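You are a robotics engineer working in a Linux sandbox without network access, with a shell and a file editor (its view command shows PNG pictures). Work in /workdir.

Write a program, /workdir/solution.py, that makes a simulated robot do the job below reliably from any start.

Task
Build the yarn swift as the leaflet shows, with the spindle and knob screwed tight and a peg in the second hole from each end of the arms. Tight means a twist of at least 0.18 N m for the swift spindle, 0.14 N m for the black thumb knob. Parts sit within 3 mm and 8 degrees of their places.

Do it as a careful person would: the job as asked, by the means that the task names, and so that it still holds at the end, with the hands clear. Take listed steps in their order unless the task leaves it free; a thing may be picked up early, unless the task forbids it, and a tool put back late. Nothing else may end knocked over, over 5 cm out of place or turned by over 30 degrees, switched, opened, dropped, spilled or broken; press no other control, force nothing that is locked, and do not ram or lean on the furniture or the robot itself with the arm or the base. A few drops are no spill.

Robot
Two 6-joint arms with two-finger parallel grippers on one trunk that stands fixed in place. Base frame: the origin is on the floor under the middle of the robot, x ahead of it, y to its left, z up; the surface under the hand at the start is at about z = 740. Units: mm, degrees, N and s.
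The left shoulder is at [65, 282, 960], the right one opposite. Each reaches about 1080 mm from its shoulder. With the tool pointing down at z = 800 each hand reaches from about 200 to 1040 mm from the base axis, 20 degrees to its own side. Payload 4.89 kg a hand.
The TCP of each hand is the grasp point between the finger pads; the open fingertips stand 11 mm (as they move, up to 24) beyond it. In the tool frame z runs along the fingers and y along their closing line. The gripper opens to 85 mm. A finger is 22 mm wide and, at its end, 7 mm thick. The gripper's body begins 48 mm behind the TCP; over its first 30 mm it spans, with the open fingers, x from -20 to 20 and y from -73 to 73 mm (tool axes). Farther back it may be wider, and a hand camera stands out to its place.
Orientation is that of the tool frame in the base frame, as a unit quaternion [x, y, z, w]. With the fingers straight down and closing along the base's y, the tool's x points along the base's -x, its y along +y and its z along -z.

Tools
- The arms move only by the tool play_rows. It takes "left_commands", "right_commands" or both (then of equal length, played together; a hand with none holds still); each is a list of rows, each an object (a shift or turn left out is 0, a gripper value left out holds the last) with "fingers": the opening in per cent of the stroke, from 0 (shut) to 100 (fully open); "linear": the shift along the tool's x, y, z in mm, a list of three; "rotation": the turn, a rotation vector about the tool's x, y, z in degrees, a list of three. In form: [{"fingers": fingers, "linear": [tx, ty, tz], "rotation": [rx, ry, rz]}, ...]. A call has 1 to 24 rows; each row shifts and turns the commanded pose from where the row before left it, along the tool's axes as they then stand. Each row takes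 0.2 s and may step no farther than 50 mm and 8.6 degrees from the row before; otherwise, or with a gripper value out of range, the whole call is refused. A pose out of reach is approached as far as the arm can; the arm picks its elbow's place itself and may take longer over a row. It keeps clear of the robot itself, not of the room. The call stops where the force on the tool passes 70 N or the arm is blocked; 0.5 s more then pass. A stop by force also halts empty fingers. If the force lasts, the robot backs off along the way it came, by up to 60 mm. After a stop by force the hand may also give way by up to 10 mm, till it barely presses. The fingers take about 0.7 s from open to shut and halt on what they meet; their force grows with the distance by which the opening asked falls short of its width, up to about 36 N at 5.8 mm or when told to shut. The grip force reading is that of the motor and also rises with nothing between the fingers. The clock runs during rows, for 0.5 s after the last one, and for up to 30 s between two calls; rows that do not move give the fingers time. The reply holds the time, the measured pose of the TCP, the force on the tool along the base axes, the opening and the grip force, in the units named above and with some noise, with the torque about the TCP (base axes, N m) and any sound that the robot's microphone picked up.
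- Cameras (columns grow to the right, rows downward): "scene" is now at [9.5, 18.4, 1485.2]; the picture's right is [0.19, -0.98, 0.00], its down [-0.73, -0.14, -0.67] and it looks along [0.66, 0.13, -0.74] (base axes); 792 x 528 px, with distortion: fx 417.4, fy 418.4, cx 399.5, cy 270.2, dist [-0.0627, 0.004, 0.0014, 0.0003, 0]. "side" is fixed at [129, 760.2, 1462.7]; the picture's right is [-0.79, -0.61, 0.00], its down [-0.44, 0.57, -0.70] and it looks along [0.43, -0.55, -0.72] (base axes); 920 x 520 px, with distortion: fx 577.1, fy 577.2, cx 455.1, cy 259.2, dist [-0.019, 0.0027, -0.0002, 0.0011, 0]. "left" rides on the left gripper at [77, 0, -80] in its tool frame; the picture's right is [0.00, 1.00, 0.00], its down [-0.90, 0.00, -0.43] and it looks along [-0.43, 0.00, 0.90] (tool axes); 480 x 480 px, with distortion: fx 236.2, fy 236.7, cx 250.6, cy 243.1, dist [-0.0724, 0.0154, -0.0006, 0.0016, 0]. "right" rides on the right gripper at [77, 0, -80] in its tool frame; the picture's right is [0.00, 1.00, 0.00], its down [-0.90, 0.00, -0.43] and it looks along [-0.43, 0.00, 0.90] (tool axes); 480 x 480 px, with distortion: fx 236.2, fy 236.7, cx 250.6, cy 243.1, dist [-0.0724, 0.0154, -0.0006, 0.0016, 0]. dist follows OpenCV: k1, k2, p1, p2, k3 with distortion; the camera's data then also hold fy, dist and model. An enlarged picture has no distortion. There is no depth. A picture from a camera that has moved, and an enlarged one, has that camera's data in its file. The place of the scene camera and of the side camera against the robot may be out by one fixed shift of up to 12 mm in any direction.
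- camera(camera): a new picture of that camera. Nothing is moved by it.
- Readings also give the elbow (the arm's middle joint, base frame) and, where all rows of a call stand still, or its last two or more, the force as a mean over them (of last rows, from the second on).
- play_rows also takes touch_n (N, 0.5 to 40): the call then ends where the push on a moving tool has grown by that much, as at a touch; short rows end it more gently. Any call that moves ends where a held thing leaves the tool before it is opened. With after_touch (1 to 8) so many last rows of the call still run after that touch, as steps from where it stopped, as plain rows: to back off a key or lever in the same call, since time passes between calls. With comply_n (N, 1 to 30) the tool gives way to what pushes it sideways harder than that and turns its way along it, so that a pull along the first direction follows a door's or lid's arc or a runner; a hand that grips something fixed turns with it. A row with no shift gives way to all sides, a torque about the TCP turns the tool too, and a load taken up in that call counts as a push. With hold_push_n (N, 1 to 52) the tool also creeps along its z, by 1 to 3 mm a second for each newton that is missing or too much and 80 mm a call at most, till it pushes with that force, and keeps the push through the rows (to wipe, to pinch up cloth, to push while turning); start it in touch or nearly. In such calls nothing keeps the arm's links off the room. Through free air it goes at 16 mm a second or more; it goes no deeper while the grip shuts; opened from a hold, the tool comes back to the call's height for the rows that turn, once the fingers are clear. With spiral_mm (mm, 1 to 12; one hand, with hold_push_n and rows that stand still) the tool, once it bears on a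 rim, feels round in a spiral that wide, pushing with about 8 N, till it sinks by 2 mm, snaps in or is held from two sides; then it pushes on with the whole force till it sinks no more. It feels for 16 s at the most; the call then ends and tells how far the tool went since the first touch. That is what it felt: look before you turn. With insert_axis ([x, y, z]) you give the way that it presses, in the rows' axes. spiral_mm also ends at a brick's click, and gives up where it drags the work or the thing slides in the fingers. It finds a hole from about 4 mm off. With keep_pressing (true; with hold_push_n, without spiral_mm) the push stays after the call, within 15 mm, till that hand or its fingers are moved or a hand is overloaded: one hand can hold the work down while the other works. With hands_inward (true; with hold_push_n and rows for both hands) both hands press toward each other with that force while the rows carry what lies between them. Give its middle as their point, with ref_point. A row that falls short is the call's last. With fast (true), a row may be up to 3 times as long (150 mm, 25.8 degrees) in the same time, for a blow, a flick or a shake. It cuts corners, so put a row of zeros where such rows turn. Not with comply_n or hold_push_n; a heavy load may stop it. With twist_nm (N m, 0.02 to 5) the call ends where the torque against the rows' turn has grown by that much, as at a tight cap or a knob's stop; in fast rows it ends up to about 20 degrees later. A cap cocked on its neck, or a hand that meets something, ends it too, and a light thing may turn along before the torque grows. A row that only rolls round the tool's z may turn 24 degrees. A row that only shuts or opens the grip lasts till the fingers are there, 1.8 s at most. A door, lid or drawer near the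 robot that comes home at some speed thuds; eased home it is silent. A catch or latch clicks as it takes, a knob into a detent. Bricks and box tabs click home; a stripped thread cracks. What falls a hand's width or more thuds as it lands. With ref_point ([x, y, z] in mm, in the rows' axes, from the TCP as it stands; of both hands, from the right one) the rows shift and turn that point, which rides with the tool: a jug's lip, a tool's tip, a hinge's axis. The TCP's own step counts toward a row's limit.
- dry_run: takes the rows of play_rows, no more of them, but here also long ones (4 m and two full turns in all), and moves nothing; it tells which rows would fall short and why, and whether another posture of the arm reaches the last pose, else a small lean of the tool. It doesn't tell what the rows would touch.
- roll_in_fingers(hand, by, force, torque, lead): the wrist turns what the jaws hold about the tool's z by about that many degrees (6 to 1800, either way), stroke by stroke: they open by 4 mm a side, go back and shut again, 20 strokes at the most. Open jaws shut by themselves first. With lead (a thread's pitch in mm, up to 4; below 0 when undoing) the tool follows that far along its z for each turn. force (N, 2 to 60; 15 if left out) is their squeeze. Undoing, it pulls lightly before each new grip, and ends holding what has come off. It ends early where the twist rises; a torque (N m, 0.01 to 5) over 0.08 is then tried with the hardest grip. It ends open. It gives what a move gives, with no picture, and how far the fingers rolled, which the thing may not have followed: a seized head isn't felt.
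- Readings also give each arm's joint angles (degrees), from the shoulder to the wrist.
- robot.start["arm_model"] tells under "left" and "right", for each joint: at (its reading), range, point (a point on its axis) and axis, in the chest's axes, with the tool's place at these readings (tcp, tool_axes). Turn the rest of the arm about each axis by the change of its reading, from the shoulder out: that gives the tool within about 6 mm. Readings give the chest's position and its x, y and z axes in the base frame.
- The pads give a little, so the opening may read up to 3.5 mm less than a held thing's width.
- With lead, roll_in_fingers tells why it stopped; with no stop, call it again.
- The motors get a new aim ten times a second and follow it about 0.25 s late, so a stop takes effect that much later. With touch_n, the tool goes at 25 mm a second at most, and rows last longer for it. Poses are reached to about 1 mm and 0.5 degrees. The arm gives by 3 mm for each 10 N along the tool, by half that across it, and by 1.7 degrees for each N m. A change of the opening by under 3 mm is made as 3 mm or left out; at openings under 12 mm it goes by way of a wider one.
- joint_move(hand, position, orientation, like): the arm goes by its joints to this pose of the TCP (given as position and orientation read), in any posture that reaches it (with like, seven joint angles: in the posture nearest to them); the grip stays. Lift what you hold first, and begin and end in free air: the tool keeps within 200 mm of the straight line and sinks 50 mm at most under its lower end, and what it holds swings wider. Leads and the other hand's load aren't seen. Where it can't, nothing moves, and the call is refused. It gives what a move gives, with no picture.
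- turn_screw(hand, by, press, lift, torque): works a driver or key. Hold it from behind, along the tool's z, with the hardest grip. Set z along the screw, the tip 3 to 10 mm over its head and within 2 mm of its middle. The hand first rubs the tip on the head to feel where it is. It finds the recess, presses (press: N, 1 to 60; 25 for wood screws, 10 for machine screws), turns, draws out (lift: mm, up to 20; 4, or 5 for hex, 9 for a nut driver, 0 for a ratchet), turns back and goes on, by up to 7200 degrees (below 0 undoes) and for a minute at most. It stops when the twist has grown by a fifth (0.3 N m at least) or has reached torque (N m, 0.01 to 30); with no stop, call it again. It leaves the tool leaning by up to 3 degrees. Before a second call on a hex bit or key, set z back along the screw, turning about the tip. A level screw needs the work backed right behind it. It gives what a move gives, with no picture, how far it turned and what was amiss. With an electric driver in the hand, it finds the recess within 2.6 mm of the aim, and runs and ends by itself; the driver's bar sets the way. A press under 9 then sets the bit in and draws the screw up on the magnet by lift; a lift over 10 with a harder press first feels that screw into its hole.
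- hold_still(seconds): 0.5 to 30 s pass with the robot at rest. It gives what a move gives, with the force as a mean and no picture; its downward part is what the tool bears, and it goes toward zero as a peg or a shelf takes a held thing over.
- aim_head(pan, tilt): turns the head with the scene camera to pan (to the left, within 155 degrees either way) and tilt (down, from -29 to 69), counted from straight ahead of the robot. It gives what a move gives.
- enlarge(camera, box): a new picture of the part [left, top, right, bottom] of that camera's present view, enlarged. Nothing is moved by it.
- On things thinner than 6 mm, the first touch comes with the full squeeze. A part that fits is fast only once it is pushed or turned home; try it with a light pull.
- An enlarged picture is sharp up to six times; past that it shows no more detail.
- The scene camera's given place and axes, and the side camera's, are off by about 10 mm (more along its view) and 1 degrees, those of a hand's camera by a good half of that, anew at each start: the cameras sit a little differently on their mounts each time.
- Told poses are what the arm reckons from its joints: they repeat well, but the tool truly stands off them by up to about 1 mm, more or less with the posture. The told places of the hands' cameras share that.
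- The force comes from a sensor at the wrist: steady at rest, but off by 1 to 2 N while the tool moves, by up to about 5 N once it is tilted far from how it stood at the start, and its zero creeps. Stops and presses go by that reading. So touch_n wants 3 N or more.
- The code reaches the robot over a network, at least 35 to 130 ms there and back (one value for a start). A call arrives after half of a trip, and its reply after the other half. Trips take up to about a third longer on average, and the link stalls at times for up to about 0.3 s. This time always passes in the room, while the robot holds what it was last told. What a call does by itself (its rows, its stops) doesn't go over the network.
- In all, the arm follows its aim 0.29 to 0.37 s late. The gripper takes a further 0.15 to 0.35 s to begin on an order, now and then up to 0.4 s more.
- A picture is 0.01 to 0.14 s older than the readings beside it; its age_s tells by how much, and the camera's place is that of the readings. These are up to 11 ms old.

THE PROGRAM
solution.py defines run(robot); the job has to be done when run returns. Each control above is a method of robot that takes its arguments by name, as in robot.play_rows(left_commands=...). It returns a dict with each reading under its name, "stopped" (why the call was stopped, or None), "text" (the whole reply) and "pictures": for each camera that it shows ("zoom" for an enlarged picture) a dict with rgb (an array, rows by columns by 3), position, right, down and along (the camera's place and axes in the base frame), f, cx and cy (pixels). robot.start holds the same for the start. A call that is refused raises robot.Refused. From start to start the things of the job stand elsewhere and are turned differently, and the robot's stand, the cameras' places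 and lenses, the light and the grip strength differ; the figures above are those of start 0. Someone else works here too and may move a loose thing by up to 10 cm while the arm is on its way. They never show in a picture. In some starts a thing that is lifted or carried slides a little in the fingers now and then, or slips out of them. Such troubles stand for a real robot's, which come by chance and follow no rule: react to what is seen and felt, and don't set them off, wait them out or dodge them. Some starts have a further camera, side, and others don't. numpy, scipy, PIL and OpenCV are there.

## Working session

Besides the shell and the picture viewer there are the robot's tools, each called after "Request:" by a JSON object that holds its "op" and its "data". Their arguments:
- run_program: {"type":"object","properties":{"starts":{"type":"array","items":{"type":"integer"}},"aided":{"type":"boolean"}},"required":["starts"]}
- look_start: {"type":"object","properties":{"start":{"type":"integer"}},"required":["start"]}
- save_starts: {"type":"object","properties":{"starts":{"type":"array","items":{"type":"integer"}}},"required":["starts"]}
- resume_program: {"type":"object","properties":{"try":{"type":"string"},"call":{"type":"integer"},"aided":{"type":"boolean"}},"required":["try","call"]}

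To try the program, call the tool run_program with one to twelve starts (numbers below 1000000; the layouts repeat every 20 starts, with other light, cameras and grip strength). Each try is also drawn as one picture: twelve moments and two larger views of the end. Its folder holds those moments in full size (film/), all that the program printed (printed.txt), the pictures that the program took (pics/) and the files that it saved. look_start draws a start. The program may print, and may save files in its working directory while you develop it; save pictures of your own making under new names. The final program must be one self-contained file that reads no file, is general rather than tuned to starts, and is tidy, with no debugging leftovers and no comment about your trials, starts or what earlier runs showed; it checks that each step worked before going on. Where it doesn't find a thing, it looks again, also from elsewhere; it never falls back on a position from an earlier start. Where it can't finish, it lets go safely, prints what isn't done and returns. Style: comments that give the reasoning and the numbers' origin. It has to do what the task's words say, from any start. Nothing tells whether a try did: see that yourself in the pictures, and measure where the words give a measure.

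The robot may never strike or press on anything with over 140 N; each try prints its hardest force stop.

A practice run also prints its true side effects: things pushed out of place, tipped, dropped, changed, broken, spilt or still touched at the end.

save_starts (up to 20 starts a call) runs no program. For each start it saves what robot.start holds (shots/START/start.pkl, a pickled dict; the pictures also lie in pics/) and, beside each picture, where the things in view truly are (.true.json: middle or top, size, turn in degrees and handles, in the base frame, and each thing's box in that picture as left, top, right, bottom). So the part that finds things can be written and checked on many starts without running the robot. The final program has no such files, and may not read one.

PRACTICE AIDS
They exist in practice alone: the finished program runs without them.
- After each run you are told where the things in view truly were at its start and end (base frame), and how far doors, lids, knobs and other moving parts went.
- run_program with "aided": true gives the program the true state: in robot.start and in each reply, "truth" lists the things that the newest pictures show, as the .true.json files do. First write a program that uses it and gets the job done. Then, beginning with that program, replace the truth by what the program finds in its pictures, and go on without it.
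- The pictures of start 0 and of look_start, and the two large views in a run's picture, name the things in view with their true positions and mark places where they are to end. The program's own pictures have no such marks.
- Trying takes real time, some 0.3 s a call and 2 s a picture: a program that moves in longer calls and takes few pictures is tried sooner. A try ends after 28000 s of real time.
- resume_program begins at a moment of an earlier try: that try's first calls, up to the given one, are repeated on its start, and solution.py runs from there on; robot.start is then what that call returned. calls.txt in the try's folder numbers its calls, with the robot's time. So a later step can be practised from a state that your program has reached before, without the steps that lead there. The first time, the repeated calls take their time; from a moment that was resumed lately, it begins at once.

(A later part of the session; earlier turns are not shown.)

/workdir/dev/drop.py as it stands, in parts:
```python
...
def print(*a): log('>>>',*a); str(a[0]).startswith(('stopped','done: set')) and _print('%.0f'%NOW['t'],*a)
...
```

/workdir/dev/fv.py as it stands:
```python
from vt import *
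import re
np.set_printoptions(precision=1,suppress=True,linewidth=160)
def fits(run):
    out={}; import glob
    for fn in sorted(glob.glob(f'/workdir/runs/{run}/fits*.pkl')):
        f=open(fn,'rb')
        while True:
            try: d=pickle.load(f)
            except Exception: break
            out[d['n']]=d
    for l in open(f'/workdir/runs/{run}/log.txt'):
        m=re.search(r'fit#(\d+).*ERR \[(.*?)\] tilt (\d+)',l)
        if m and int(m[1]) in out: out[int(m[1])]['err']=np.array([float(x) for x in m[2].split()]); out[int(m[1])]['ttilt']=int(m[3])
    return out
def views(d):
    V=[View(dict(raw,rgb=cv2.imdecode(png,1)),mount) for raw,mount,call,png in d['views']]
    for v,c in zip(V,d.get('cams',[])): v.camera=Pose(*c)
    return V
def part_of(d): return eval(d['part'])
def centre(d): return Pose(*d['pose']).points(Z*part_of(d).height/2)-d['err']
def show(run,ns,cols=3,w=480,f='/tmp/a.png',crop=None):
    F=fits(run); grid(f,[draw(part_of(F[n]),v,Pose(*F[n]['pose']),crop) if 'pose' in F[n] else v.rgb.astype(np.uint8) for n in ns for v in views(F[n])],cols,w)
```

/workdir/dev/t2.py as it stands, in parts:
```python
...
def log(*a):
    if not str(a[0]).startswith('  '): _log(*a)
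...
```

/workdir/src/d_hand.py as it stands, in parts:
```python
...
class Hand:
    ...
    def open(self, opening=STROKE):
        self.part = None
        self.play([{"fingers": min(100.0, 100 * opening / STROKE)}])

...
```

```bash
cd /workdir && cat xp.sh; cat dev/xl.py; echo ------; cat dev/t2_body.py; echo -----; cat dev/ed.py; echo ----; cat dev/ft.py; ls dev; ls -d runs/* 2>/dev/null | tail -5; ls
```

```text
cd /workdir; cat dev/xl.py dev/$1_body.py > dev/$1.py; sh build.sh $1

# ---- experiment helpers
MOUNTS={11:([5.77,-5.3,-11.25,-0.09,-0.28,0.69],[2.0,0.14,-4.01,-0.53,-0.14,-0.01]),3:([4.76,7.15,4.64,0.13,-0.03,0.53],[-5.25,-0.6,5.3,-0.38,-0.31,-0.37])}
MOUNTS.update({4: ([2.77, -4.42, -12.0, 0.14, -0.03, 0.1], [-6.22, -1.76, 1.27, 0.85, 0.19, -1.07]), 0: ([5.6, -2.39, -0.71, 0.08, 0.16, -0.18], [2.51, 1.9, 1.42, -0.22, 0.22, 0.09]), 8: ([8.1, 2.52, -0.26, -0.59, -0.41, 0.52], [-0.8, -0.79, 4.7, 0.08, -0.18, -0.57]), 9: ([1.13, 5.06, 5.75, -0.47, -0.22, 0.12], [-2.3, -8.97, 19.26, -0.11, -0.54, -0.21]), 2: ([1.39, -1.81, 0.2, -0.03, -0.39, 0.98], [-5.96, 2.87, -3.48, 0.49, -0.24, 0.18]), 6: ([-0.8, -0.04, -3.13, -0.2, 0.09, -0.31], [0.34, -3.4, 1.25, -0.46, 0.13, -0.44])})
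def setup(robot):
    b=Builder(robot); b.left.mount,b.right.mount=map(np.array,MOUNTS[START]); return b
def tr(tag=''):
    A=NOW.get('truth',[])
    s=' '.join('%s %s t%s y%s'%(k,[int(c) for c in t['centre']],int(t['tilt']),int(t['yaw'])) for k in ('notched','pale','dark','knob','peg') for t in A if k in t['name'].split())
    log(tag,s)
SHOT=[0]
def save(v,tag=''):
    SHOT[0]+=1; cv2.imwrite('x%03d.jpg'%SHOT[0],v.rgb[...,::-1].astype(np.uint8)); tr('x%03d %s'%(SHOT[0],tag))
def brief(tag=''):
    A=NOW.get('truth',[])
    s=' '.join('%s t%d y%d'%(k,t['tilt'],t['yaw']) for k in ('pale','dark') for t in A if k in t['name'].split())
    s+=' | '+' '.join('%s t%d'%([int(c) for c in t['centre']],t['tilt']) for t in A if 'peg' in t['name'] and t['centre'][1]>-200)
    log(tag,s)
def npegs(): return sum('peg' in t['name'] and t['centre'][2]>850 for t in NOW['truth'])
_log=log
def log(*a):
    if not str(a[0]).startswith('  '): _log(*a)
def sane():
    P=[t for t in NOW['truth'] if 'peg' in t['name']]
    return all(t['tilt']<4 and 864<t['centre'][2] for t in P)
class Lite(Hand):
    def __init__(s,robot,side,mount):
        s.robot,s.side=robot,side; s.outward=1 if side=='left' else -1; s.base=np.array([60.,420*s.outward,960.]); s.mount=np.array(mount); s.part=s.held=s.origin=None
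        s.read(robot.start); s.lens=None
    def glance(s): s.robot.enlarge(camera=s.side,box=[140,60,360,280])
def ball_box(L,p,size=60):
    v=View(L.robot.camera(camera='left')['pictures']['left'],L.mount) if L.lens is None else L.lens; L.lens=v
    u,w=v.project(np.array(p,float)); return [int(u-size/2),int(w-size/2),int(u+size/2),int(w+size/2)]
def film(L,box,n,pts):
    out=[]
    for k in range(n):
        v=View(L.robot.enlarge(camera='left',box=box)['pictures']['zoom'],L.mount); row=[]
        for p in pts:
            g=upright(p); pose,q=_fit(PEG,[v],g,(3,3,0,0,0,4),Pose(g.p,v.camera.R),effort=500)
            row.append(np.r_[pose.points(Z*97)-g.points(Z*97),q])
        out.append(np.concatenate(row))
    return np.array(out)
def pegs(): return [t for t in NOW['truth'] if 'peg' in t['name']]
def state(): return np.array([t['yaw'] for t in pegs()]+[t['yaw'] for t in NOW['truth'] if 'arm' in t['name'].split()])
def cycle_test(robot,n,choose,release,which=2,prepare=None):
    rng=np.random.default_rng(int(time.time())); L,R=Lite(robot,'left',MOUNTS[START][0]),Lite(robot,'right',MOUNTS[START][1])
    L.glance(); L.glance(); L.glance(); L.glance(); L.glance(); L.glance(); R.play([{"fingers":38}]); L.glance()
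    if not sane(): log('first release exploded'); return
    if prepare: prepare(L,R)
    for k in range(n):
        c=np.array(pegs()[which]['centre']); before=state()
        home=Pose(np.array([c[0]+0.8,c[1],883.]),downward())
        R.go(home,3.0); R.shut(); f0=R.force
        h,tilt,off=choose(rng); pivot=np.array([c[0],c[1],821.])
        T=turn(np.r_[tilt,0]); pose=Pose(pivot+T@(R.pose.p-pivot)+np.r_[off,h],T@R.pose.R)
        R.go(pose,1.0); f=R.force-f0; L.glance(); held=pegs()[which]; ok=sane()
        release(R); L.glance()
        d=wrap(state()-before) if len(state())==len(before) else 'x'
        log('%d h%.1f'%(k,h),'tilt',tilt,'off',off,'F',f,'held z%d t%d'%(held['centre'][2],held['tilt']),'d',d,'' if sane() else 'BOOM %s'%('after' if ok else 'while held'))
        if not sane(): return
def disc(rng,r): a=rng.uniform(0,7); return r*np.sqrt(rng.uniform())*np.array([np.cos(a),np.sin(a)])
def ring(rng,r): a=rng.uniform(0,7); return r*np.array([np.cos(a),np.sin(a)])

def scene_glance(L): L.glance=lambda:L.robot.camera(camera='scene')
def hold_arm(L,name,r,pitch=0,press=0,flip=0):
    T=[t for t in NOW['truth'] if name in t['name'].split() and 'arm' in t['name']][0]; yaw=T['yaw']
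    if np.sin(np.radians(yaw))<0: yaw=wrap(yaw+180)
    arm=upright(at_height(T['centre'],811),yaw)
    tool=backed(Pose(arm.points([r,0,4+11*abs(np.sin(np.radians(pitch)))]),downward(wrap(yaw+flip),pitch)),reach(34))
    L.open(50); L.go(Pose(at_height(tool.p,1000)+[0,120,0],tool.R)); L.go(Pose(at_height(tool.p,1000),tool.R)); L.go(tool.shifted(Z*30),20.); L.settle(tool.shifted(Z*25)); log('stop',L.go(tool,3.,touch_n=5),L.pose.p-tool.p)
    f=L.feel(); L.shut(); log('held',L.width,L.feel()-f)
    if press: L.go(L.pose.shifted(-Z*press),0.5); log('pressed',L.feel()-f)
    scene_glance(L); L.glance(); brief('holding')

def mine(R): 
    P=pegs(); return min(P,key=lambda t:np.linalg.norm((np.array(t['centre'])-R.pose.p)[:2])) if P else None
def bench(robot,n,conds,yaw=32,z=883.,fingers=32,seed=None):
    """conds: name -> f(rng,R,pivot) that poses the held peg and releases it. Goes on after booms."""
    rng=np.random.default_rng(seed or int(time.time())); L,R=Lite(robot,'left',MOUNTS[START][0]),Lite(robot,'right',MOUNTS[START][1]); NOW['L']=L
    for _ in range(6): L.glance()
    R.play([{"fingers":38}]); L.glance()
    R.play(R.roll(yaw)+[{"fingers":fingers}]); tally={k:[0,0] for k in conds}; names=list(conds)
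    for k in range(n):
        t=mine(R); c=np.array(t['centre'],float)
        if t['tilt']>4 or not 864<c[2]<869 or np.linalg.norm((c-R.pose.p)[:2])>25: log('lost',t['centre'],t['tilt']); break
        R.go(Pose(np.array([c[0]+0.8,c[1],z]),downward(yaw)),3.0); R.shut()
        name=names[k%len(names)]; n0=npegs()
        info=conds[name](rng,R,np.array([c[0],c[1],821.])); L.glance(); u=mine(R)
        boom=abs(wrap(u['yaw']-t['yaw']))>12 or u['tilt']>3 or u['centre'][2]>867
        tally[name][0]+=1; tally[name][1]+=boom
        log(k,name,info,'n',n0,'dyaw %d t%d z%d'%(wrap(u['yaw']-t['yaw']),u['tilt'],u['centre'][2]),'BOOM' if boom else '')
        for _ in range(8):
            if not boom: break
            R.shut(); R.robot.hold_still(seconds=3); L.glance(); t=mine(R)
            if R.width<10: break
            A=[a for a in NOW['truth'] if 'pale' in a['name'] and 'arm' in a['name']][0]
            hole=min((np.array(A['centre'])+turn(Z*A['yaw'])@X*s*128 for s in (1,-1)),key=lambda p:np.linalg.norm(p-R.pose.p))
            R.go(R.pose.shifted(Z*(867-t['centre'][2])),1.0)
            R.play([{"fingers":fingers}]); L.glance(); u=mine(R)
            boom=abs(wrap(u['yaw']-t['yaw']))>12 or u['tilt']>3 or u['centre'][2]>867
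            log('  '.strip()+'calm?',t['centre'],t['tilt'],'->',u['centre'],u['tilt'],'n',npegs(),boom)
    _print(tally); log(tally)
def posed(h,tilt,off=0.5,fingers=32):
    def f(g,R,pivot):
        t,o=ring(g,tilt),disc(g,off); T=turn(np.r_[t,0])
        R.go(Pose(pivot+T@(R.pose.p-pivot)+np.r_[o,h],T@R.pose.R),1.0); R.play([{"fingers":fingers}]); return '%s %s'%(t,o)
    return f

def from_truth(b):
    for k,part in (('notched',NOTCHED_FOOT),('cross',CROSS_FOOT),('spindle',SPINDLE),('spacer',SPACER),('ring',RING),('pale',PALE_ARM),('dark',DARK_ARM),('washer',WASHER),('knob',KNOB)):
        T=[t for t in NOW['truth'] if k in t['name'].split()] or [t for t in NOW['truth'] if 'pale' in t['name'].split()]
        b.built[part]=upright(at_height(T[0]['centre'],SEATS[part]),T[0]['yaw'])
    for h in [(a,e) for a in (PALE_ARM,DARK_ARM) for e in (1,-1)]: b.pegs[h]=b.hole(*h)
def full_swift(robot):
    global log
    log=_log
    b=setup(robot); b.working=b.right; b.right.play([{}]*4); b.right.open(32); b.right.go(b.right.pose.shifted(Z*90),20.); b.left.view(); from_truth(b); return b
MOUNTS[18]=([-0.35, 1.01, -0.8, 0.71, 0.0, -0.06],[5.65, -7.33, 1.57, -0.55, -0.56, 0.14])
def tru(k): return [t for t in NOW['truth'] if k in t['name'].split()][0]
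------
def _run(robot):
    b=setup(robot); L,R=b.left,b.right; b.working=R
    c=np.array([603.1,99.1,778.]); foot=upright(at_height(c,740),45.0)
    def both(r):
        L.read(r); R.read(r); return r['stopped']
    def tw(h): return h.torque[2]-T0[h]+np.cross(h.pose.p-c,h.force-F0[h])[2]/1000
    def rel():
        robot.enlarge(camera='right',box=[100,60,400,360]); return int(tru('notched')['yaw']-tru('spindle')['yaw']+73)
    R.open(41); R.go(Pose(at_height(c,ROD_TOP+45),downward(75,-25)))
    lt=backed(foot@Pose(np.array([122,0,5.]),downward(-180)),reach(40)); lt=Pose(lt.p,downward(-135))
    L.open(54); L.go(Pose(at_height(lt.p,1000)+[30,120,0],lt.R)); L.go(lt.shifted(Z*60+[30,60,0])); L.settle(lt.shifted(Z*40)); log('stop',L.go(lt,4.,touch_n=5)); L.shut()
    for pitch,inset,z in ((-25,6.5,778),(30,4,776),(45,6,779),(58,9,781)):
        c[2]=z
        tool=backed(Pose(c,downward(75 if pitch<0 else -90,pitch)),reach(25.2)-inset)
        R.go(Pose(at_height(R.pose.p,ROD_TOP+45),R.pose.R))
        if pitch==30: R.go(R.pose.shifted(-Y*160)); R.go(Pose(R.pose.p+Z*40,tool.R))
        R.go(Pose(at_height(tool.p,ROD_TOP+45),tool.R)); R.settle(tool.shifted(Z*20)); log('PITCH',pitch,R.go(tool,3.0,touch_n=6))
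        both(robot.hold_still(seconds=3)); F0={L:L.force,R:R.force}; T0={L:L.torque[2],R:R.torque[2]}
        def regrip(): R.open(41); R.go(tool); R.shut()
        def loosen():
            for _ in range(4):
                a=rel()
                if a<=-6: break
                regrip(); R.play(R.swing(c,a+10,step=3.))
            log('loose',rel())
        R.shut(); loosen(); regrip(); out=[]
        for k in range(14):
            both(robot.play_rows(right_commands=R.swing(c,-2.5))); out.append('%d,%d'%(100*tw(R),-100*tw(L))+'@%d'%rel())
        log('steps',' '.join(out))
        loosen(); out=[]
        for t in (.15,.25,.3,.35,.4,.5):
            regrip(); y=yaw_of(R.pose); s=both(robot.play_rows(right_commands=R.swing(c,-24,step=1.5),twist_nm=t)); out.append('%.2f:%s%.0f(%d)@%d'%(t,'S' if s else '-',y-yaw_of(R.pose),100*tw(R),rel()))
        log('twist',' '.join(out))
        loosen(); out=[]
        for k in range(3):
            regrip(); both(robot.play_rows(right_commands=R.swing(c,-32,step=8))); out.append('%d,%d'%(100*tw(R),-100*tw(L))+'@%d'%rel())
        log('fast',' '.join(out)); R.open(41); R.go(tool)
-----
def sub(fn,a,b):
    s=open(fn).read(); assert s.count(a)==1,(fn,a,s.count(a)); open(fn,'w').write(s.replace(a,b))
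def between(fn,a,b,new):
    s=open(fn).read(); i=s.index(a); j=s.index(b,i); open(fn,'w').write(s[:i]+new+s[j:])
A,P,V,H,B,J,D=['/workdir/src/'+f+'.py' for f in ('a_head','b_parts','c_vision','d_hand','e_bench','f_job','z_debug')]
----
from fv import *
from multiprocessing import Pool
cv2.setNumThreads(1)
S=[s for s in pickle.load(open('fallen.pkl','rb')) if s['t']['tilt']<135 and s['part'] in sys.argv[1:]]
def one(s):
    v=views(s)[0]; part=eval(s['part']); b=Bench.__new__(Bench); b.built={}; b.pegs={}; b.sockets=[]; b.loose={p:[] for p in BARS+SMALL}
    for t in s['truth']:
        for k,p in KEY.items():
            if k in t['name'].split() and t['tilt']<30: b.loose[p].append(tpose(t,p))
    t0=time.process_time(); r=sorted(b.spot_fallen(part,v),key=lambda x:-x[0])
    e=[np.linalg.norm((middle(part,p).p-s['t']['centre'])[:2]) for m,p in r]
    same=[t['centre'] for t in s['truth'] if t['name']==s['t']['name']]
    true=[(m,x) for (m,p),x in zip(r,e) if x<16]; false=[m for m,p in r if min(np.linalg.norm((middle(part,p).p-c)[:2]) for c in same)>45]
    return '%s#%d %s true %s false %s %.0fs'%(s['run'][:3]+s['run'][9:],s['n'],s['part'],'%.2f/%.0f'%true[0] if true else '-',' '.join('%.2f'%m for m in false[:3]),time.process_time()-t0)
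with Pool(4) as P: print('\n'.join(P.map(one,S)))
base0.py
base1.py
c1.py
col.py
drop.py
ds.py
e1.py
e2.py
e20.py
e21.py
e22.py
e23.py
e3.py
e4.py
e5.py
e6.py
e7.py
ed.py
fallen.pkl
ft.py
fv.py
g.py
geo.py
mkset.py
p1.py
p1_body.py
p2.py
p2_body.py
p3.py
p3_body.py
p4.py
p4_body.py
p5.py
p5_body.py
p6.py
p6_body.py
p7.py
p7_body.py
p8.py
p8_body.py
p9.py
p9_body.py
pegtrace.py
q1.py
q1_body.py
q2.py
q2_body.py
q3.py
q3_body.py
sh1.py
sh2.py
sv.py
t1.py
t1_body.py
t2.py
t2_body.py
t3.py
t4.py
t5.py
t6.py
tw.py
tw2.py
vt.py
w1.py
w10.py
w11.py
w12.py
w13.py
w14.py
w15.py
w16.py
w17.py
w2.py
w3.py
w4.py
w5.py
w6.py
w7.py
w8.py
w9.py
x1.py
x2.py
xl.py
xlib.py
runs/040_start17
runs/040_start18
runs/040_start5
runs/041_start18
runs/042_start18
__pycache__
build.sh
dev
last.sh
mont.py
pics
runs
shots
solution.py
src
src_v1
src_v2
src_v3
src_v4
start0
xb.sh
xp.sh
```

```bash
cd /workdir && cp -r src src_v5 && cat runs/042_start18/log.txt | cut -c1-260; cat runs/041_start18/log.txt | cut -c1-330 | head -40
```

```text
 632.4 c12 stop False
 641.0 c17 PITCH -25 False
 651.9 c26 loose -10
 673.3 c57 steps 0,-11@-8 1,-6@-5 9,12@-3 9,-5@-1 16,20@2 12,14@3 8,5@3 12,18@3 12,14@3 5,4@3 2,7@3 1,-2@4 -5,2@3 -1,0@3
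 680.4 c64 loose -9
 734.8 c94 twist 0.15:S10(-17)@0 0.25:S7(-13)@2 0.30:S14(-10)@7 0.35:-24(15)@7 0.40:-23(6)@8 0.50:-24(14)@8
 761.9 c115 loose 7
 781.4 c130 fast 7,6@8 0,-6@8 5,7@8
 803.9 c141 PITCH 30 False
 822.1 c155 loose -11
 843.7 c186 steps 1,8@-8 4,-4@-5 7,3@-3 0,16@-2 -1,19@-2 -2,16@-2 11,13@0 12,22@1 16,22@3 14,22@4 17,30@6 19,27@7 12,27@7 12,22@8
 857.1 c198 loose -10
 909.7 c228 twist 0.15:S18(-12)@0 0.25:S3(-18)@3 0.30:-23(12)@4 0.35:-24(14)@4 0.40:-23(12)@5 0.50:-23(12)@5
 922.4 c240 loose -10
 942.4 c255 fast 23,44@8 20,42@8 21,26@8
 953.6 c261 PITCH 45 False
 971.1 c275 loose -10
 993.7 c306 steps -3,-5@-7 5,-3@-5 9,2@-3 -2,-3@-2 -2,-5@-2 6,5@-1 1,8@0 0,14@1 12,9@3 13,18@4 7,25@6 14,30@7 14,26@8 0,17@8
1007.8 c318 loose -10
1061.5 c348 twist 0.15:S19(-29)@1 0.25:-24(5)@4 0.30:S3(-7)@4 0.35:-24(7)@5 0.40:-24(7)@5 0.50:-24(4)@7
1074.8 c360 loose -10
1094.5 c375 fast 11,9@7 15,37@8 21,34@8
1107.3 c383 PITCH 58 False
1139.3 c406 loose 2
1163.4 c437 steps 16,20@2 17,18@2 16,20@2 10,19@3 3,20@3 -10,6@2 -2,11@3 -9,17@3 6,26@3 9,28@5 10,30@5 2,32@6 0,43@6 -3,37@6
1189.6 c458 loose 0
1247.1 c488 twist 0.15:-23(7)@4 0.25:-23(7)@4 0.30:-23(6)@4 0.35:-23(1)@5 0.40:-23(7)@5 0.50:-23(4)@5
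1272.5 c509 loose 0
1292.7 c524 fast 0,19@6 -3,32@6 5,36@6
1296.1 c526 real 1147.1893153190613 cpu 4.054451322
 631.1 c11 stop False
 661.7 c23 hold2 mean [0.01, 0.01, 0.0, -0.12, -0.14, 0.29, 0.24, 0.4, 0.3, -0.05, 0.12, 0.01] sd [0.012, 0.011, 0.003, 0.12, 0.099, 0.136, 0.132, 0.2, 0.132, 0.027, 0.014, 0.01]
 674.9 c31 rows4 mean [0.01, 0.0, 0.0, -0.1, -0.1, 0.21, 0.15, 0.58, 0.28, -0.07, 0.11, 0.0] sd [0.022, 0.012, 0.0, 0.2, 0.158, 0.215, 0.141, 0.097, 0.211, 0.023, 0.021, 0.011]
 684.0 c39 hold.5 mean [0.01, 0.01, 0.0, -0.14, -0.14, 0.39, 0.18, 0.44, 0.32, -0.06, 0.12, 0.01] sd [0.026, 0.005, 0.006, 0.158, 0.187, 0.154, 0.097, 0.086, 0.12, 0.011, 0.015, 0.004]
 684.0 c39 t: 684.0
left_position: [687.7, 184.2, 767.3]
left_orientation: [0.923, 0.384, 0.001, 0.0]
left_contact_force: [-0.2, -0.3, 0.2]
left_mean force: [0.02, -0.16, 0.39]
left_torque: [0.03, -0.04, 0.0]
left_width: 54.4
left_grip_force: 0.0
left_joint angles: [9.1, 40.5, 0.0, 93.8, 134.5, 90.1, -125.7]
left_elbow: [332.0, 369.1, 1283.1]
right_position: [601.3, 92.5, 793.5]
right_orientation: [-0.592, 0.777, 0.129, 0.173]
right_contact_force: [0.2, 0.4, 0.6]
right_mean force: [0.18, 0.48, 0.28]
right_torque: [-0.07, 0.13, 0.01]
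right_width: 40.7
right_grip_force: 0.0
right_joint angles: [27.2, 42.5, 0.0, 95.3, 155.5, 72.1, -44.6]
right_elbow: [312.1, -282.1, 1273.1]
chest position: [0.0, 0.1, 960.0]
chest axes: [[1.0, 0.0, 0.0], [0.0, 1.0, 0.0], [0.0, 0.0, 1.0]]
head pan, tilt: [7.7, 50.0]
 687.1 c42 foot -135 spin -59
 690.6 c45 gripped [[-7, -3, 7], [2, 2, 1]] [ 0.1  0.3 -0.3] [-0.3  0.6  0.8]
 696.7 c51 yaw 71.2 z 793.5 w 25.2 first -0.18 0.18 [[-21, -8, -5, -14], [9, 13, 8, 10]] FR [-0.2  0.6 -0.4] FL [ 0.1 -0.1 -0.2] foot -135 spin -62
 702.8 c57 yaw 67.4 z 793.4 w 25.2 first -0.27 0.24 [[-30, -20, -9, -28], [16, 17, 6, 12]] FR [-0.2  0.7 -0.4] FL [ 1.3 -0.2  0.1] foot -135 spin -66
 709.0 c63 yaw 63.4 z 793.6 w 25.6 first -0.42 0.29 [[-19, -26, -13, -22], [12, 22, 4, 7]] FR [-0.7  0.9 -0.7] FL [ 0.  -0.5  0.1] foot -135 spin -68
 715.2 c69 yaw 59.4 z 793.4 w 25.6 first -0.45 0.22 [[-39, -16, -24, -26], [15, 12, 13, 13]] FR [-0.7 -0.2 -0.9] FL [ 0.8  0.  -0.1] foot -135 spin -70
 721.3 c75 yaw 55.2 z 793.4 w 26.0 first -0.39 0.21 [[-14, -19, -15, -20], [9, 3, 9, 19]] FR [-1.1 -0.3 -0.4] FL [ 1.4 -0.2  0. ] foot -135 spin -70
 727.5 c81 yaw 51.3 z 793.5 w 26.0 first -0.19 0.18 [[-35, -22, -3, -33], [17, 9, 7, 10]] FR [-0.8 -0.7 -0.9] FL [ 1.  -0.8  0. ] foot -135 spin -70
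 733.6 c87 yaw 47.0 z 793.5 w 26.0 first -0.33 0.09 [[-14, -1, -24, -9], [7, 1, 3, -7]] FR [-0.7  0.5 -0.9] FL [0.3 0.1 1. ] foot -135 spin -70
 739.8 c93 yaw 43.0 z 793.5 w 25.6 first -0.18 0.12 [[-29, -24, 0, -18], [11, 2, -1, -2]] FR [-0.6  0.2 -0.3] FL [ 0.5 -1.1  0.1] foot -135 spin -70
 745.9 c99 yaw 38.8 z 793.2 w 25.6 first -0.11 -0.02 [[-19, 9, -4, -8], [-2, -7, -6, -14]] FR [-0.3  0.7 -0.1] FL [ 0.4 -1.3  0.1] foot -135 spin -70
 752.1 c105 yaw 35.1 z 793.2 w 25.2 first -0.27 0.14 [[-17, -14, -6, -8], [7, 10, 1, -5]] FR [-0.6  0.6 -1.1] FL [-0.1 -0.9  2. ] foot -135 spin -70
 758.7 c111 yaw 31.3 z 793.5 w 25.2 first -0.35 0.23 [[-37, -20, -24, -9], [15, 18, 4, 11]] FR [-1.2 -0.1 -0.9] FL [ 1.2 -0.4  0.2] foot -135 spin -71
 764.8 c117 yaw 27.3 z 793.5 w 25.6 first -0.24 0.19 [[-37, -27, -32, -30], [12, 7, 12, 10]] FR [-2.4 -0.2 -1. ] FL [ 1.2 -0.4  0.1] foot -135 spin -71
```

```bash
cd /workdir && cat dev/tw2.py; ls -d runs/03[5-9]* runs/040* | tr '\n' ' '; python3 dev/tw2.py runs/040_start5 runs/040_start16 runs/040_start14 2>&1 | cut -c1-600
```

```text
from fv import *
import sys
for run in sys.argv[1:]:
    F=fits(run); out=[]; last=None; s0=k0=None
    for n in sorted(F):
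        d=F[n]; T={k:[t for t in d.get('truth',[]) if k in t['name'].split()] for k in ('notched','spindle','knob')}
        if not T['notched'] or not T['spindle']: continue
        f,s=T['notched'][0],T['spindle'][0]
        if np.linalg.norm(np.subtract(f['centre'],s['centre'])[:2])>8: continue
        rel=f['yaw']-s['yaw']
        if s0 is None or s['centre'][2]>815: s0=rel
        item=['%.0f/%.0f'%(wrap(rel-s0),s['centre'][2])]
        if T['knob'] and np.linalg.norm(np.subtract(f['centre'],T['knob'][0]['centre'])[:2])<60 and T['knob'][0]['centre'][2]>840:
            k=T['knob'][0]; r=s['yaw']-k['yaw']
            if k0 is None or k['centre'][2]>870: k0=r
            item.append('K%.0f/%.0f'%(wrap(r-k0),k['centre'][2]))
        if item!=last: out.append(d['who'][:6]+':'+','.join(item))
        last=item
    print(run,' '.join(out))
runs/035_start4 runs/036_start4 runs/037_start4 runs/038_start4 runs/039_start1 runs/039_start10 runs/039_start12 runs/039_start13 runs/039_start5 runs/039_start7 runs/040_start10 runs/040_start13 runs/040_start14 runs/040_start15 runs/040_start16 runs/040_start17 runs/040_start18 runs/040_start5 Traceback (most recent call last):
  File "/workdir/dev/tw2.py", line 4, in <module>
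    F=fits(run); out=[]; last=None; s0=k0=None
  File "/workdir/dev/fv.py", line 12, in fits
    for l in open(f'/workdir/runs/{run}/log.txt'):
             ~~~~^^^^^^^^^^^^^^^^^^^^^^^^^^^^^^^^
FileNotFoundError: [Errno 2] No such file or directory: '/workdir/runs/runs/040_start5/log.txt'
```

```bash
cd /workdir/dev && python3 tw2.py 040_start5 040_start16 039_start1 039_start7 039_start12 2>&1 | cut -c1-900
```

```text
040_start5 aim:0/843 is_sea:120/802 check:-5/796 follow:5/796 check:5/796,K0/930 check:5/796,K0/1040 measur:5/796,K0/886 check:5/796,K0/885 is_sea:5/796,K-120/856 check:-1/796,K-12/849 follow:17/796,K0/849
040_start16 
039_start1 aim:0/842 is_sea:121/802 check:-6/796 follow:2/796 measur:2/796,K0/884 is_sea:2/796,K-120/856 check:0/796,K-19/849 follow:14/796,K0/849
039_start7 aim:0/842 is_sea:120/802 check:-5/796 follow:7/796 measur:7/796,K0/885 is_sea:8/796,K-123/856 check:8/796,K87/849 follow:14/796,K105/849
039_start12 aim:0/844 is_sea:120/802 check:-9/796 follow:15/796 measur:14/796
```

```bash
cd /workdir && python3 - <<'E'
import re,glob
for f in sorted(glob.glob('runs/03[0-9]*/log.txt')+glob.glob('runs/040*/log.txt')+glob.glob('runs/02[0-3]*/log.txt')):
    out=[];cur=None
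    for l in open(f):
        m=re.search(r"r \{'twist_nm': ([\d.]+)\} (STOP)? ?p .* yaw ([-\d.]+)",l)
        if m:
            t,s,y=float(m[1]),m[2],float(m[3])
            if t==0.3:
                if cur: out.append(cur)
                cur=[]
            if cur is not None: cur.append(('S' if s else '')+'%.0f'%y)
    if cur: out.append(cur)
    if out: print(f[5:16],' | '.join(' '.join(c) for c in out))
E
```

```text
022_start11 -120 -120 -120 -120 -120 -120 -120 -120 -120 S94 | -120 -120 -120 -120 -120 -120 -120 -120 S99
022_start3/ -120 -120 -120 -120 -120 -120 -120 -120 S-43 | -120 -120 -120 -120 -120 -120 -120 -120 S30
023_start0/ -120 -120 -120 -120 -120 -120 -120 -120 S-70 | -120 -120 -120 -120 -120 -120 -120 -120 S101
023_start2/ -120 -120 -120 -120 -120 -120 -121 -120 S-61 | -120 -120 -120 -120 -120 -120 -120 -120 S25
023_start4/ -120 -120 -120 -120 -120 -120 -120 -120 S-42 | -120 -120 -120 -120 -120 -120 -120 -120 S12
023_start6/ -120 -120 -120 -120 -120 -120 -120 -120 S-69 | -120 -120 -120 -120 -120 -120 -120 -120 S106
023_start8/ -120 -120 -120 -120 -120 -120 -120 -120 S-73 | -120 -120 -120 -120 -120 -120 -120 -120 S98
023_start9/ -120 -120 -120 -120 -120 -120 -120 -120 S-72 | -120 -120 -120 -120 -120 -120 -120 -120 S107
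039_start1/ -120 -120 -120 -120 -120 -120 -120 -120 S-51 | -120 -120 -120 -120 -120 -121 -120 -120 S106
039_start12 -120 -120 -120 -120 -120 -120 -120 -120 S-37
039_start13 -120 -120 -120 -120 -120 -120 -120 -120 S-47
039_start7/ -120 -120 -120 -120 -120 -120 -120 -120 S-40 | -120 -120 -120 -120 -120 -120 -120 -120 S-7
040_start13 -44 -120 -120 -120 -120 -120 -120 -120 -120 S144
040_start14 -45 -120 -120 -120 -120 -120 -120 -120 -120 S117 | -120 -120 -120 -120 -120 -120 -120 -120 S98
040_start15 -45 -120 -120 -120 -120 -120 -120 -120 -120 S122
040_start18 -45 -120 -120 -120 -120 -120 -120 -120 -120 S130
040_start5/ -120 -120 -120 -120 -120 -120 -120 -120 -120 S141 | -120 -120 -120 -120 -120 -120 -120 -120 S100
```

```bash
cd /workdir; grep -h ">>>" runs/0[12]*/log.txt | grep -v "done:\|is tight" | sed 's/^ *[0-9.]* c[0-9]* //' | sort | uniq -c | sort -rn | head -30
```

```text
015: peg 1.8mm off catches on chamfer (2.5 in), tilts arm 3deg with only 1N, then snaps -> other pegs ejected. Plan: precise aim + release at mouth so it drops in.
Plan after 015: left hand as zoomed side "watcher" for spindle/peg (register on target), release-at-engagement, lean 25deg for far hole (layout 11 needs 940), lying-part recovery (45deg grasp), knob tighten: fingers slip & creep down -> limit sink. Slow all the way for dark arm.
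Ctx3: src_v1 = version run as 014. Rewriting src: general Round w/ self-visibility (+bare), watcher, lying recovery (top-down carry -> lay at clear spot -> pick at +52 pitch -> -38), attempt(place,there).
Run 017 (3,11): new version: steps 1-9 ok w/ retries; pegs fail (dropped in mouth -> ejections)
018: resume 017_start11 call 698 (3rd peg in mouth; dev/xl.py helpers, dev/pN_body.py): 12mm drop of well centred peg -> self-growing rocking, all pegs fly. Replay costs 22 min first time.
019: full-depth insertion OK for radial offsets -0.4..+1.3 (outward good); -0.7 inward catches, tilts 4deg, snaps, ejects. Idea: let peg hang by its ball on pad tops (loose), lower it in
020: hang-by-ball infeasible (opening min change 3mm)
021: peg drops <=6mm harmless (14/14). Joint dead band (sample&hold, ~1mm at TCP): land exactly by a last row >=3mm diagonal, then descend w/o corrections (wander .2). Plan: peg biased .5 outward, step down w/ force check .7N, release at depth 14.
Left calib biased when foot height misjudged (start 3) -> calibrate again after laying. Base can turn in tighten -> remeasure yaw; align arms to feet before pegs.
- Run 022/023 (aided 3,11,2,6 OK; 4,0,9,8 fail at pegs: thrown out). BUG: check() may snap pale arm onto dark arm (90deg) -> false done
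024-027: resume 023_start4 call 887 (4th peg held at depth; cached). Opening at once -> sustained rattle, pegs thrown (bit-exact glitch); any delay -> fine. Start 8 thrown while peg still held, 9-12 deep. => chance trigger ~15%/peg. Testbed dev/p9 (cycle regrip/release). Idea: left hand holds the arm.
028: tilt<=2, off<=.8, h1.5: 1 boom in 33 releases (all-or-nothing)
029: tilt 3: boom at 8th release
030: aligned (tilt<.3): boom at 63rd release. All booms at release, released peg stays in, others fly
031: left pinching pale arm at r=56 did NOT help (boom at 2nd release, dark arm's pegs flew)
018 re-read: ONE peg alone sustains rattle (lateral, ~15 rad/s), arms calm once it is out. Next: V2 cage release (open to ~18.5 first), V1 no drop
032: cage release (17.5 first), tilt 3: boom at 17th
034: single peg booms too (bench() in xl.py goes on after booms). tilt3: h1.5 7/24, h0.3 2/23, mostly tilt about world y. Pegs thrown on table = 'side effects none' so recovery counts
035: tilt<=1,h .3-1.5: 0/150 booms; pressing (h<0) 2/50. => make real tilt <=1deg, never press
ROOT CAUSE: measure_grip false closing-plane tilt (ball vs black links) -> real tilt 1.5-2deg. Fix: lower_end fit in zoomed front view (y,rx) + side (x,z,ry); drop force check (noise .3N), use sag of neighbour hole
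037: side fit of far dark hole biased .5 (grazing; near rim hides bore) -> Countersunk model, nearer post, last fit in front view
038: 20/20 clean insertions
039 (1,7 ok; 5 foot not verified; 10 foot out of left reach; 12 dark arm; 13 washer)
Runs with 6 starts go in parallel (27 min). Plan after 039: calib without inspect; pitched bar grasps; ground map/board edge; rolled bars (double V handover, set down at home); discs on edge; slide swift away (make_room); stress harness with injected drops (dev/drop.py)
040: start17 = spindle slipped during lift, fell back in socket, re-gripped 33 higher, dragged board -> need post-lift check + high carry
040 analysis (dev/tw.py, tw2.py): spindle rel angle -7 after run_down, +2..7 after tighten, +14..17 after knob => spindle tighten marginal; tilted-wrist torque noise .08. Experiment t1: resume 040_start18 call 355, left hand holds foot
041/042: collar = 12-gon (torque peaks every 30deg of slip); gripping gives jitter .07; left holds foot end at 45deg r=122 yaw -135, right yaw 75->10 no press => +8 in weak start (0.18 ~ +3, slope .012/deg); knob drives spindle to +14. Spindle backs off up to 7deg during knob run_down (cause unknown)
    157 >>> the peg rubs in its hole; trying again
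     20 >>> the right arm cannot reach its pose; starting this step again
     20 >>> the peg is not in its place
     17 >>> the peg lies so that it cannot be taken; starting this step again
     12 >>> the peg does not go in; starting this step again
      9 >>> the dark arm stopped 31 mm short; trying again
      6 >>> stopped, because the peg could not be fitted
      5 >>> the spindle stopped 17 mm short; trying again
      5 >>> the spindle stopped 16 mm short; trying again
      4 >>> the spindle is not tight yet
      4 >>> the fingers met something beside the peg; starting this step again
      3 >>> the spindle stopped 15 mm short; trying again
      3 >>> the peg stopped 8 mm short; trying again
      3 >>> the dark arm stopped 20 mm short; trying again
      2 >>> the spindle stopped 3 mm short; trying again
      2 >>> the spindle stopped 18 mm short; trying again
      2 >>> the peg slipped out of the fingers; starting this step again
      2 >>> the dark arm stopped 33 mm short; trying again
      2 >>> the dark arm stopped 32 mm short; trying again
      2 >>> stopped, because the peg is nowhere to be seen
      1 >>> the spindle stopped 4 mm short; trying again
      1 >>> the spindle stopped 19 mm short; trying again
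      1 >>> the spindle does not go in; starting this step again
      1 >>> the peg stopped 9 mm short; trying again
      1 >>> the peg stopped 7 mm short; trying again
      1 >>> the peg stopped 6 mm short; trying again
      1 >>> the peg is no longer where it was seen; starting this step again
      1 >>> the peg does not stand in its hole; starting this step again
      1 >>> the pale arm slipped out of the fingers; starting this step again
      1 >>> the nylon ring stopped 47 mm short; trying again
```

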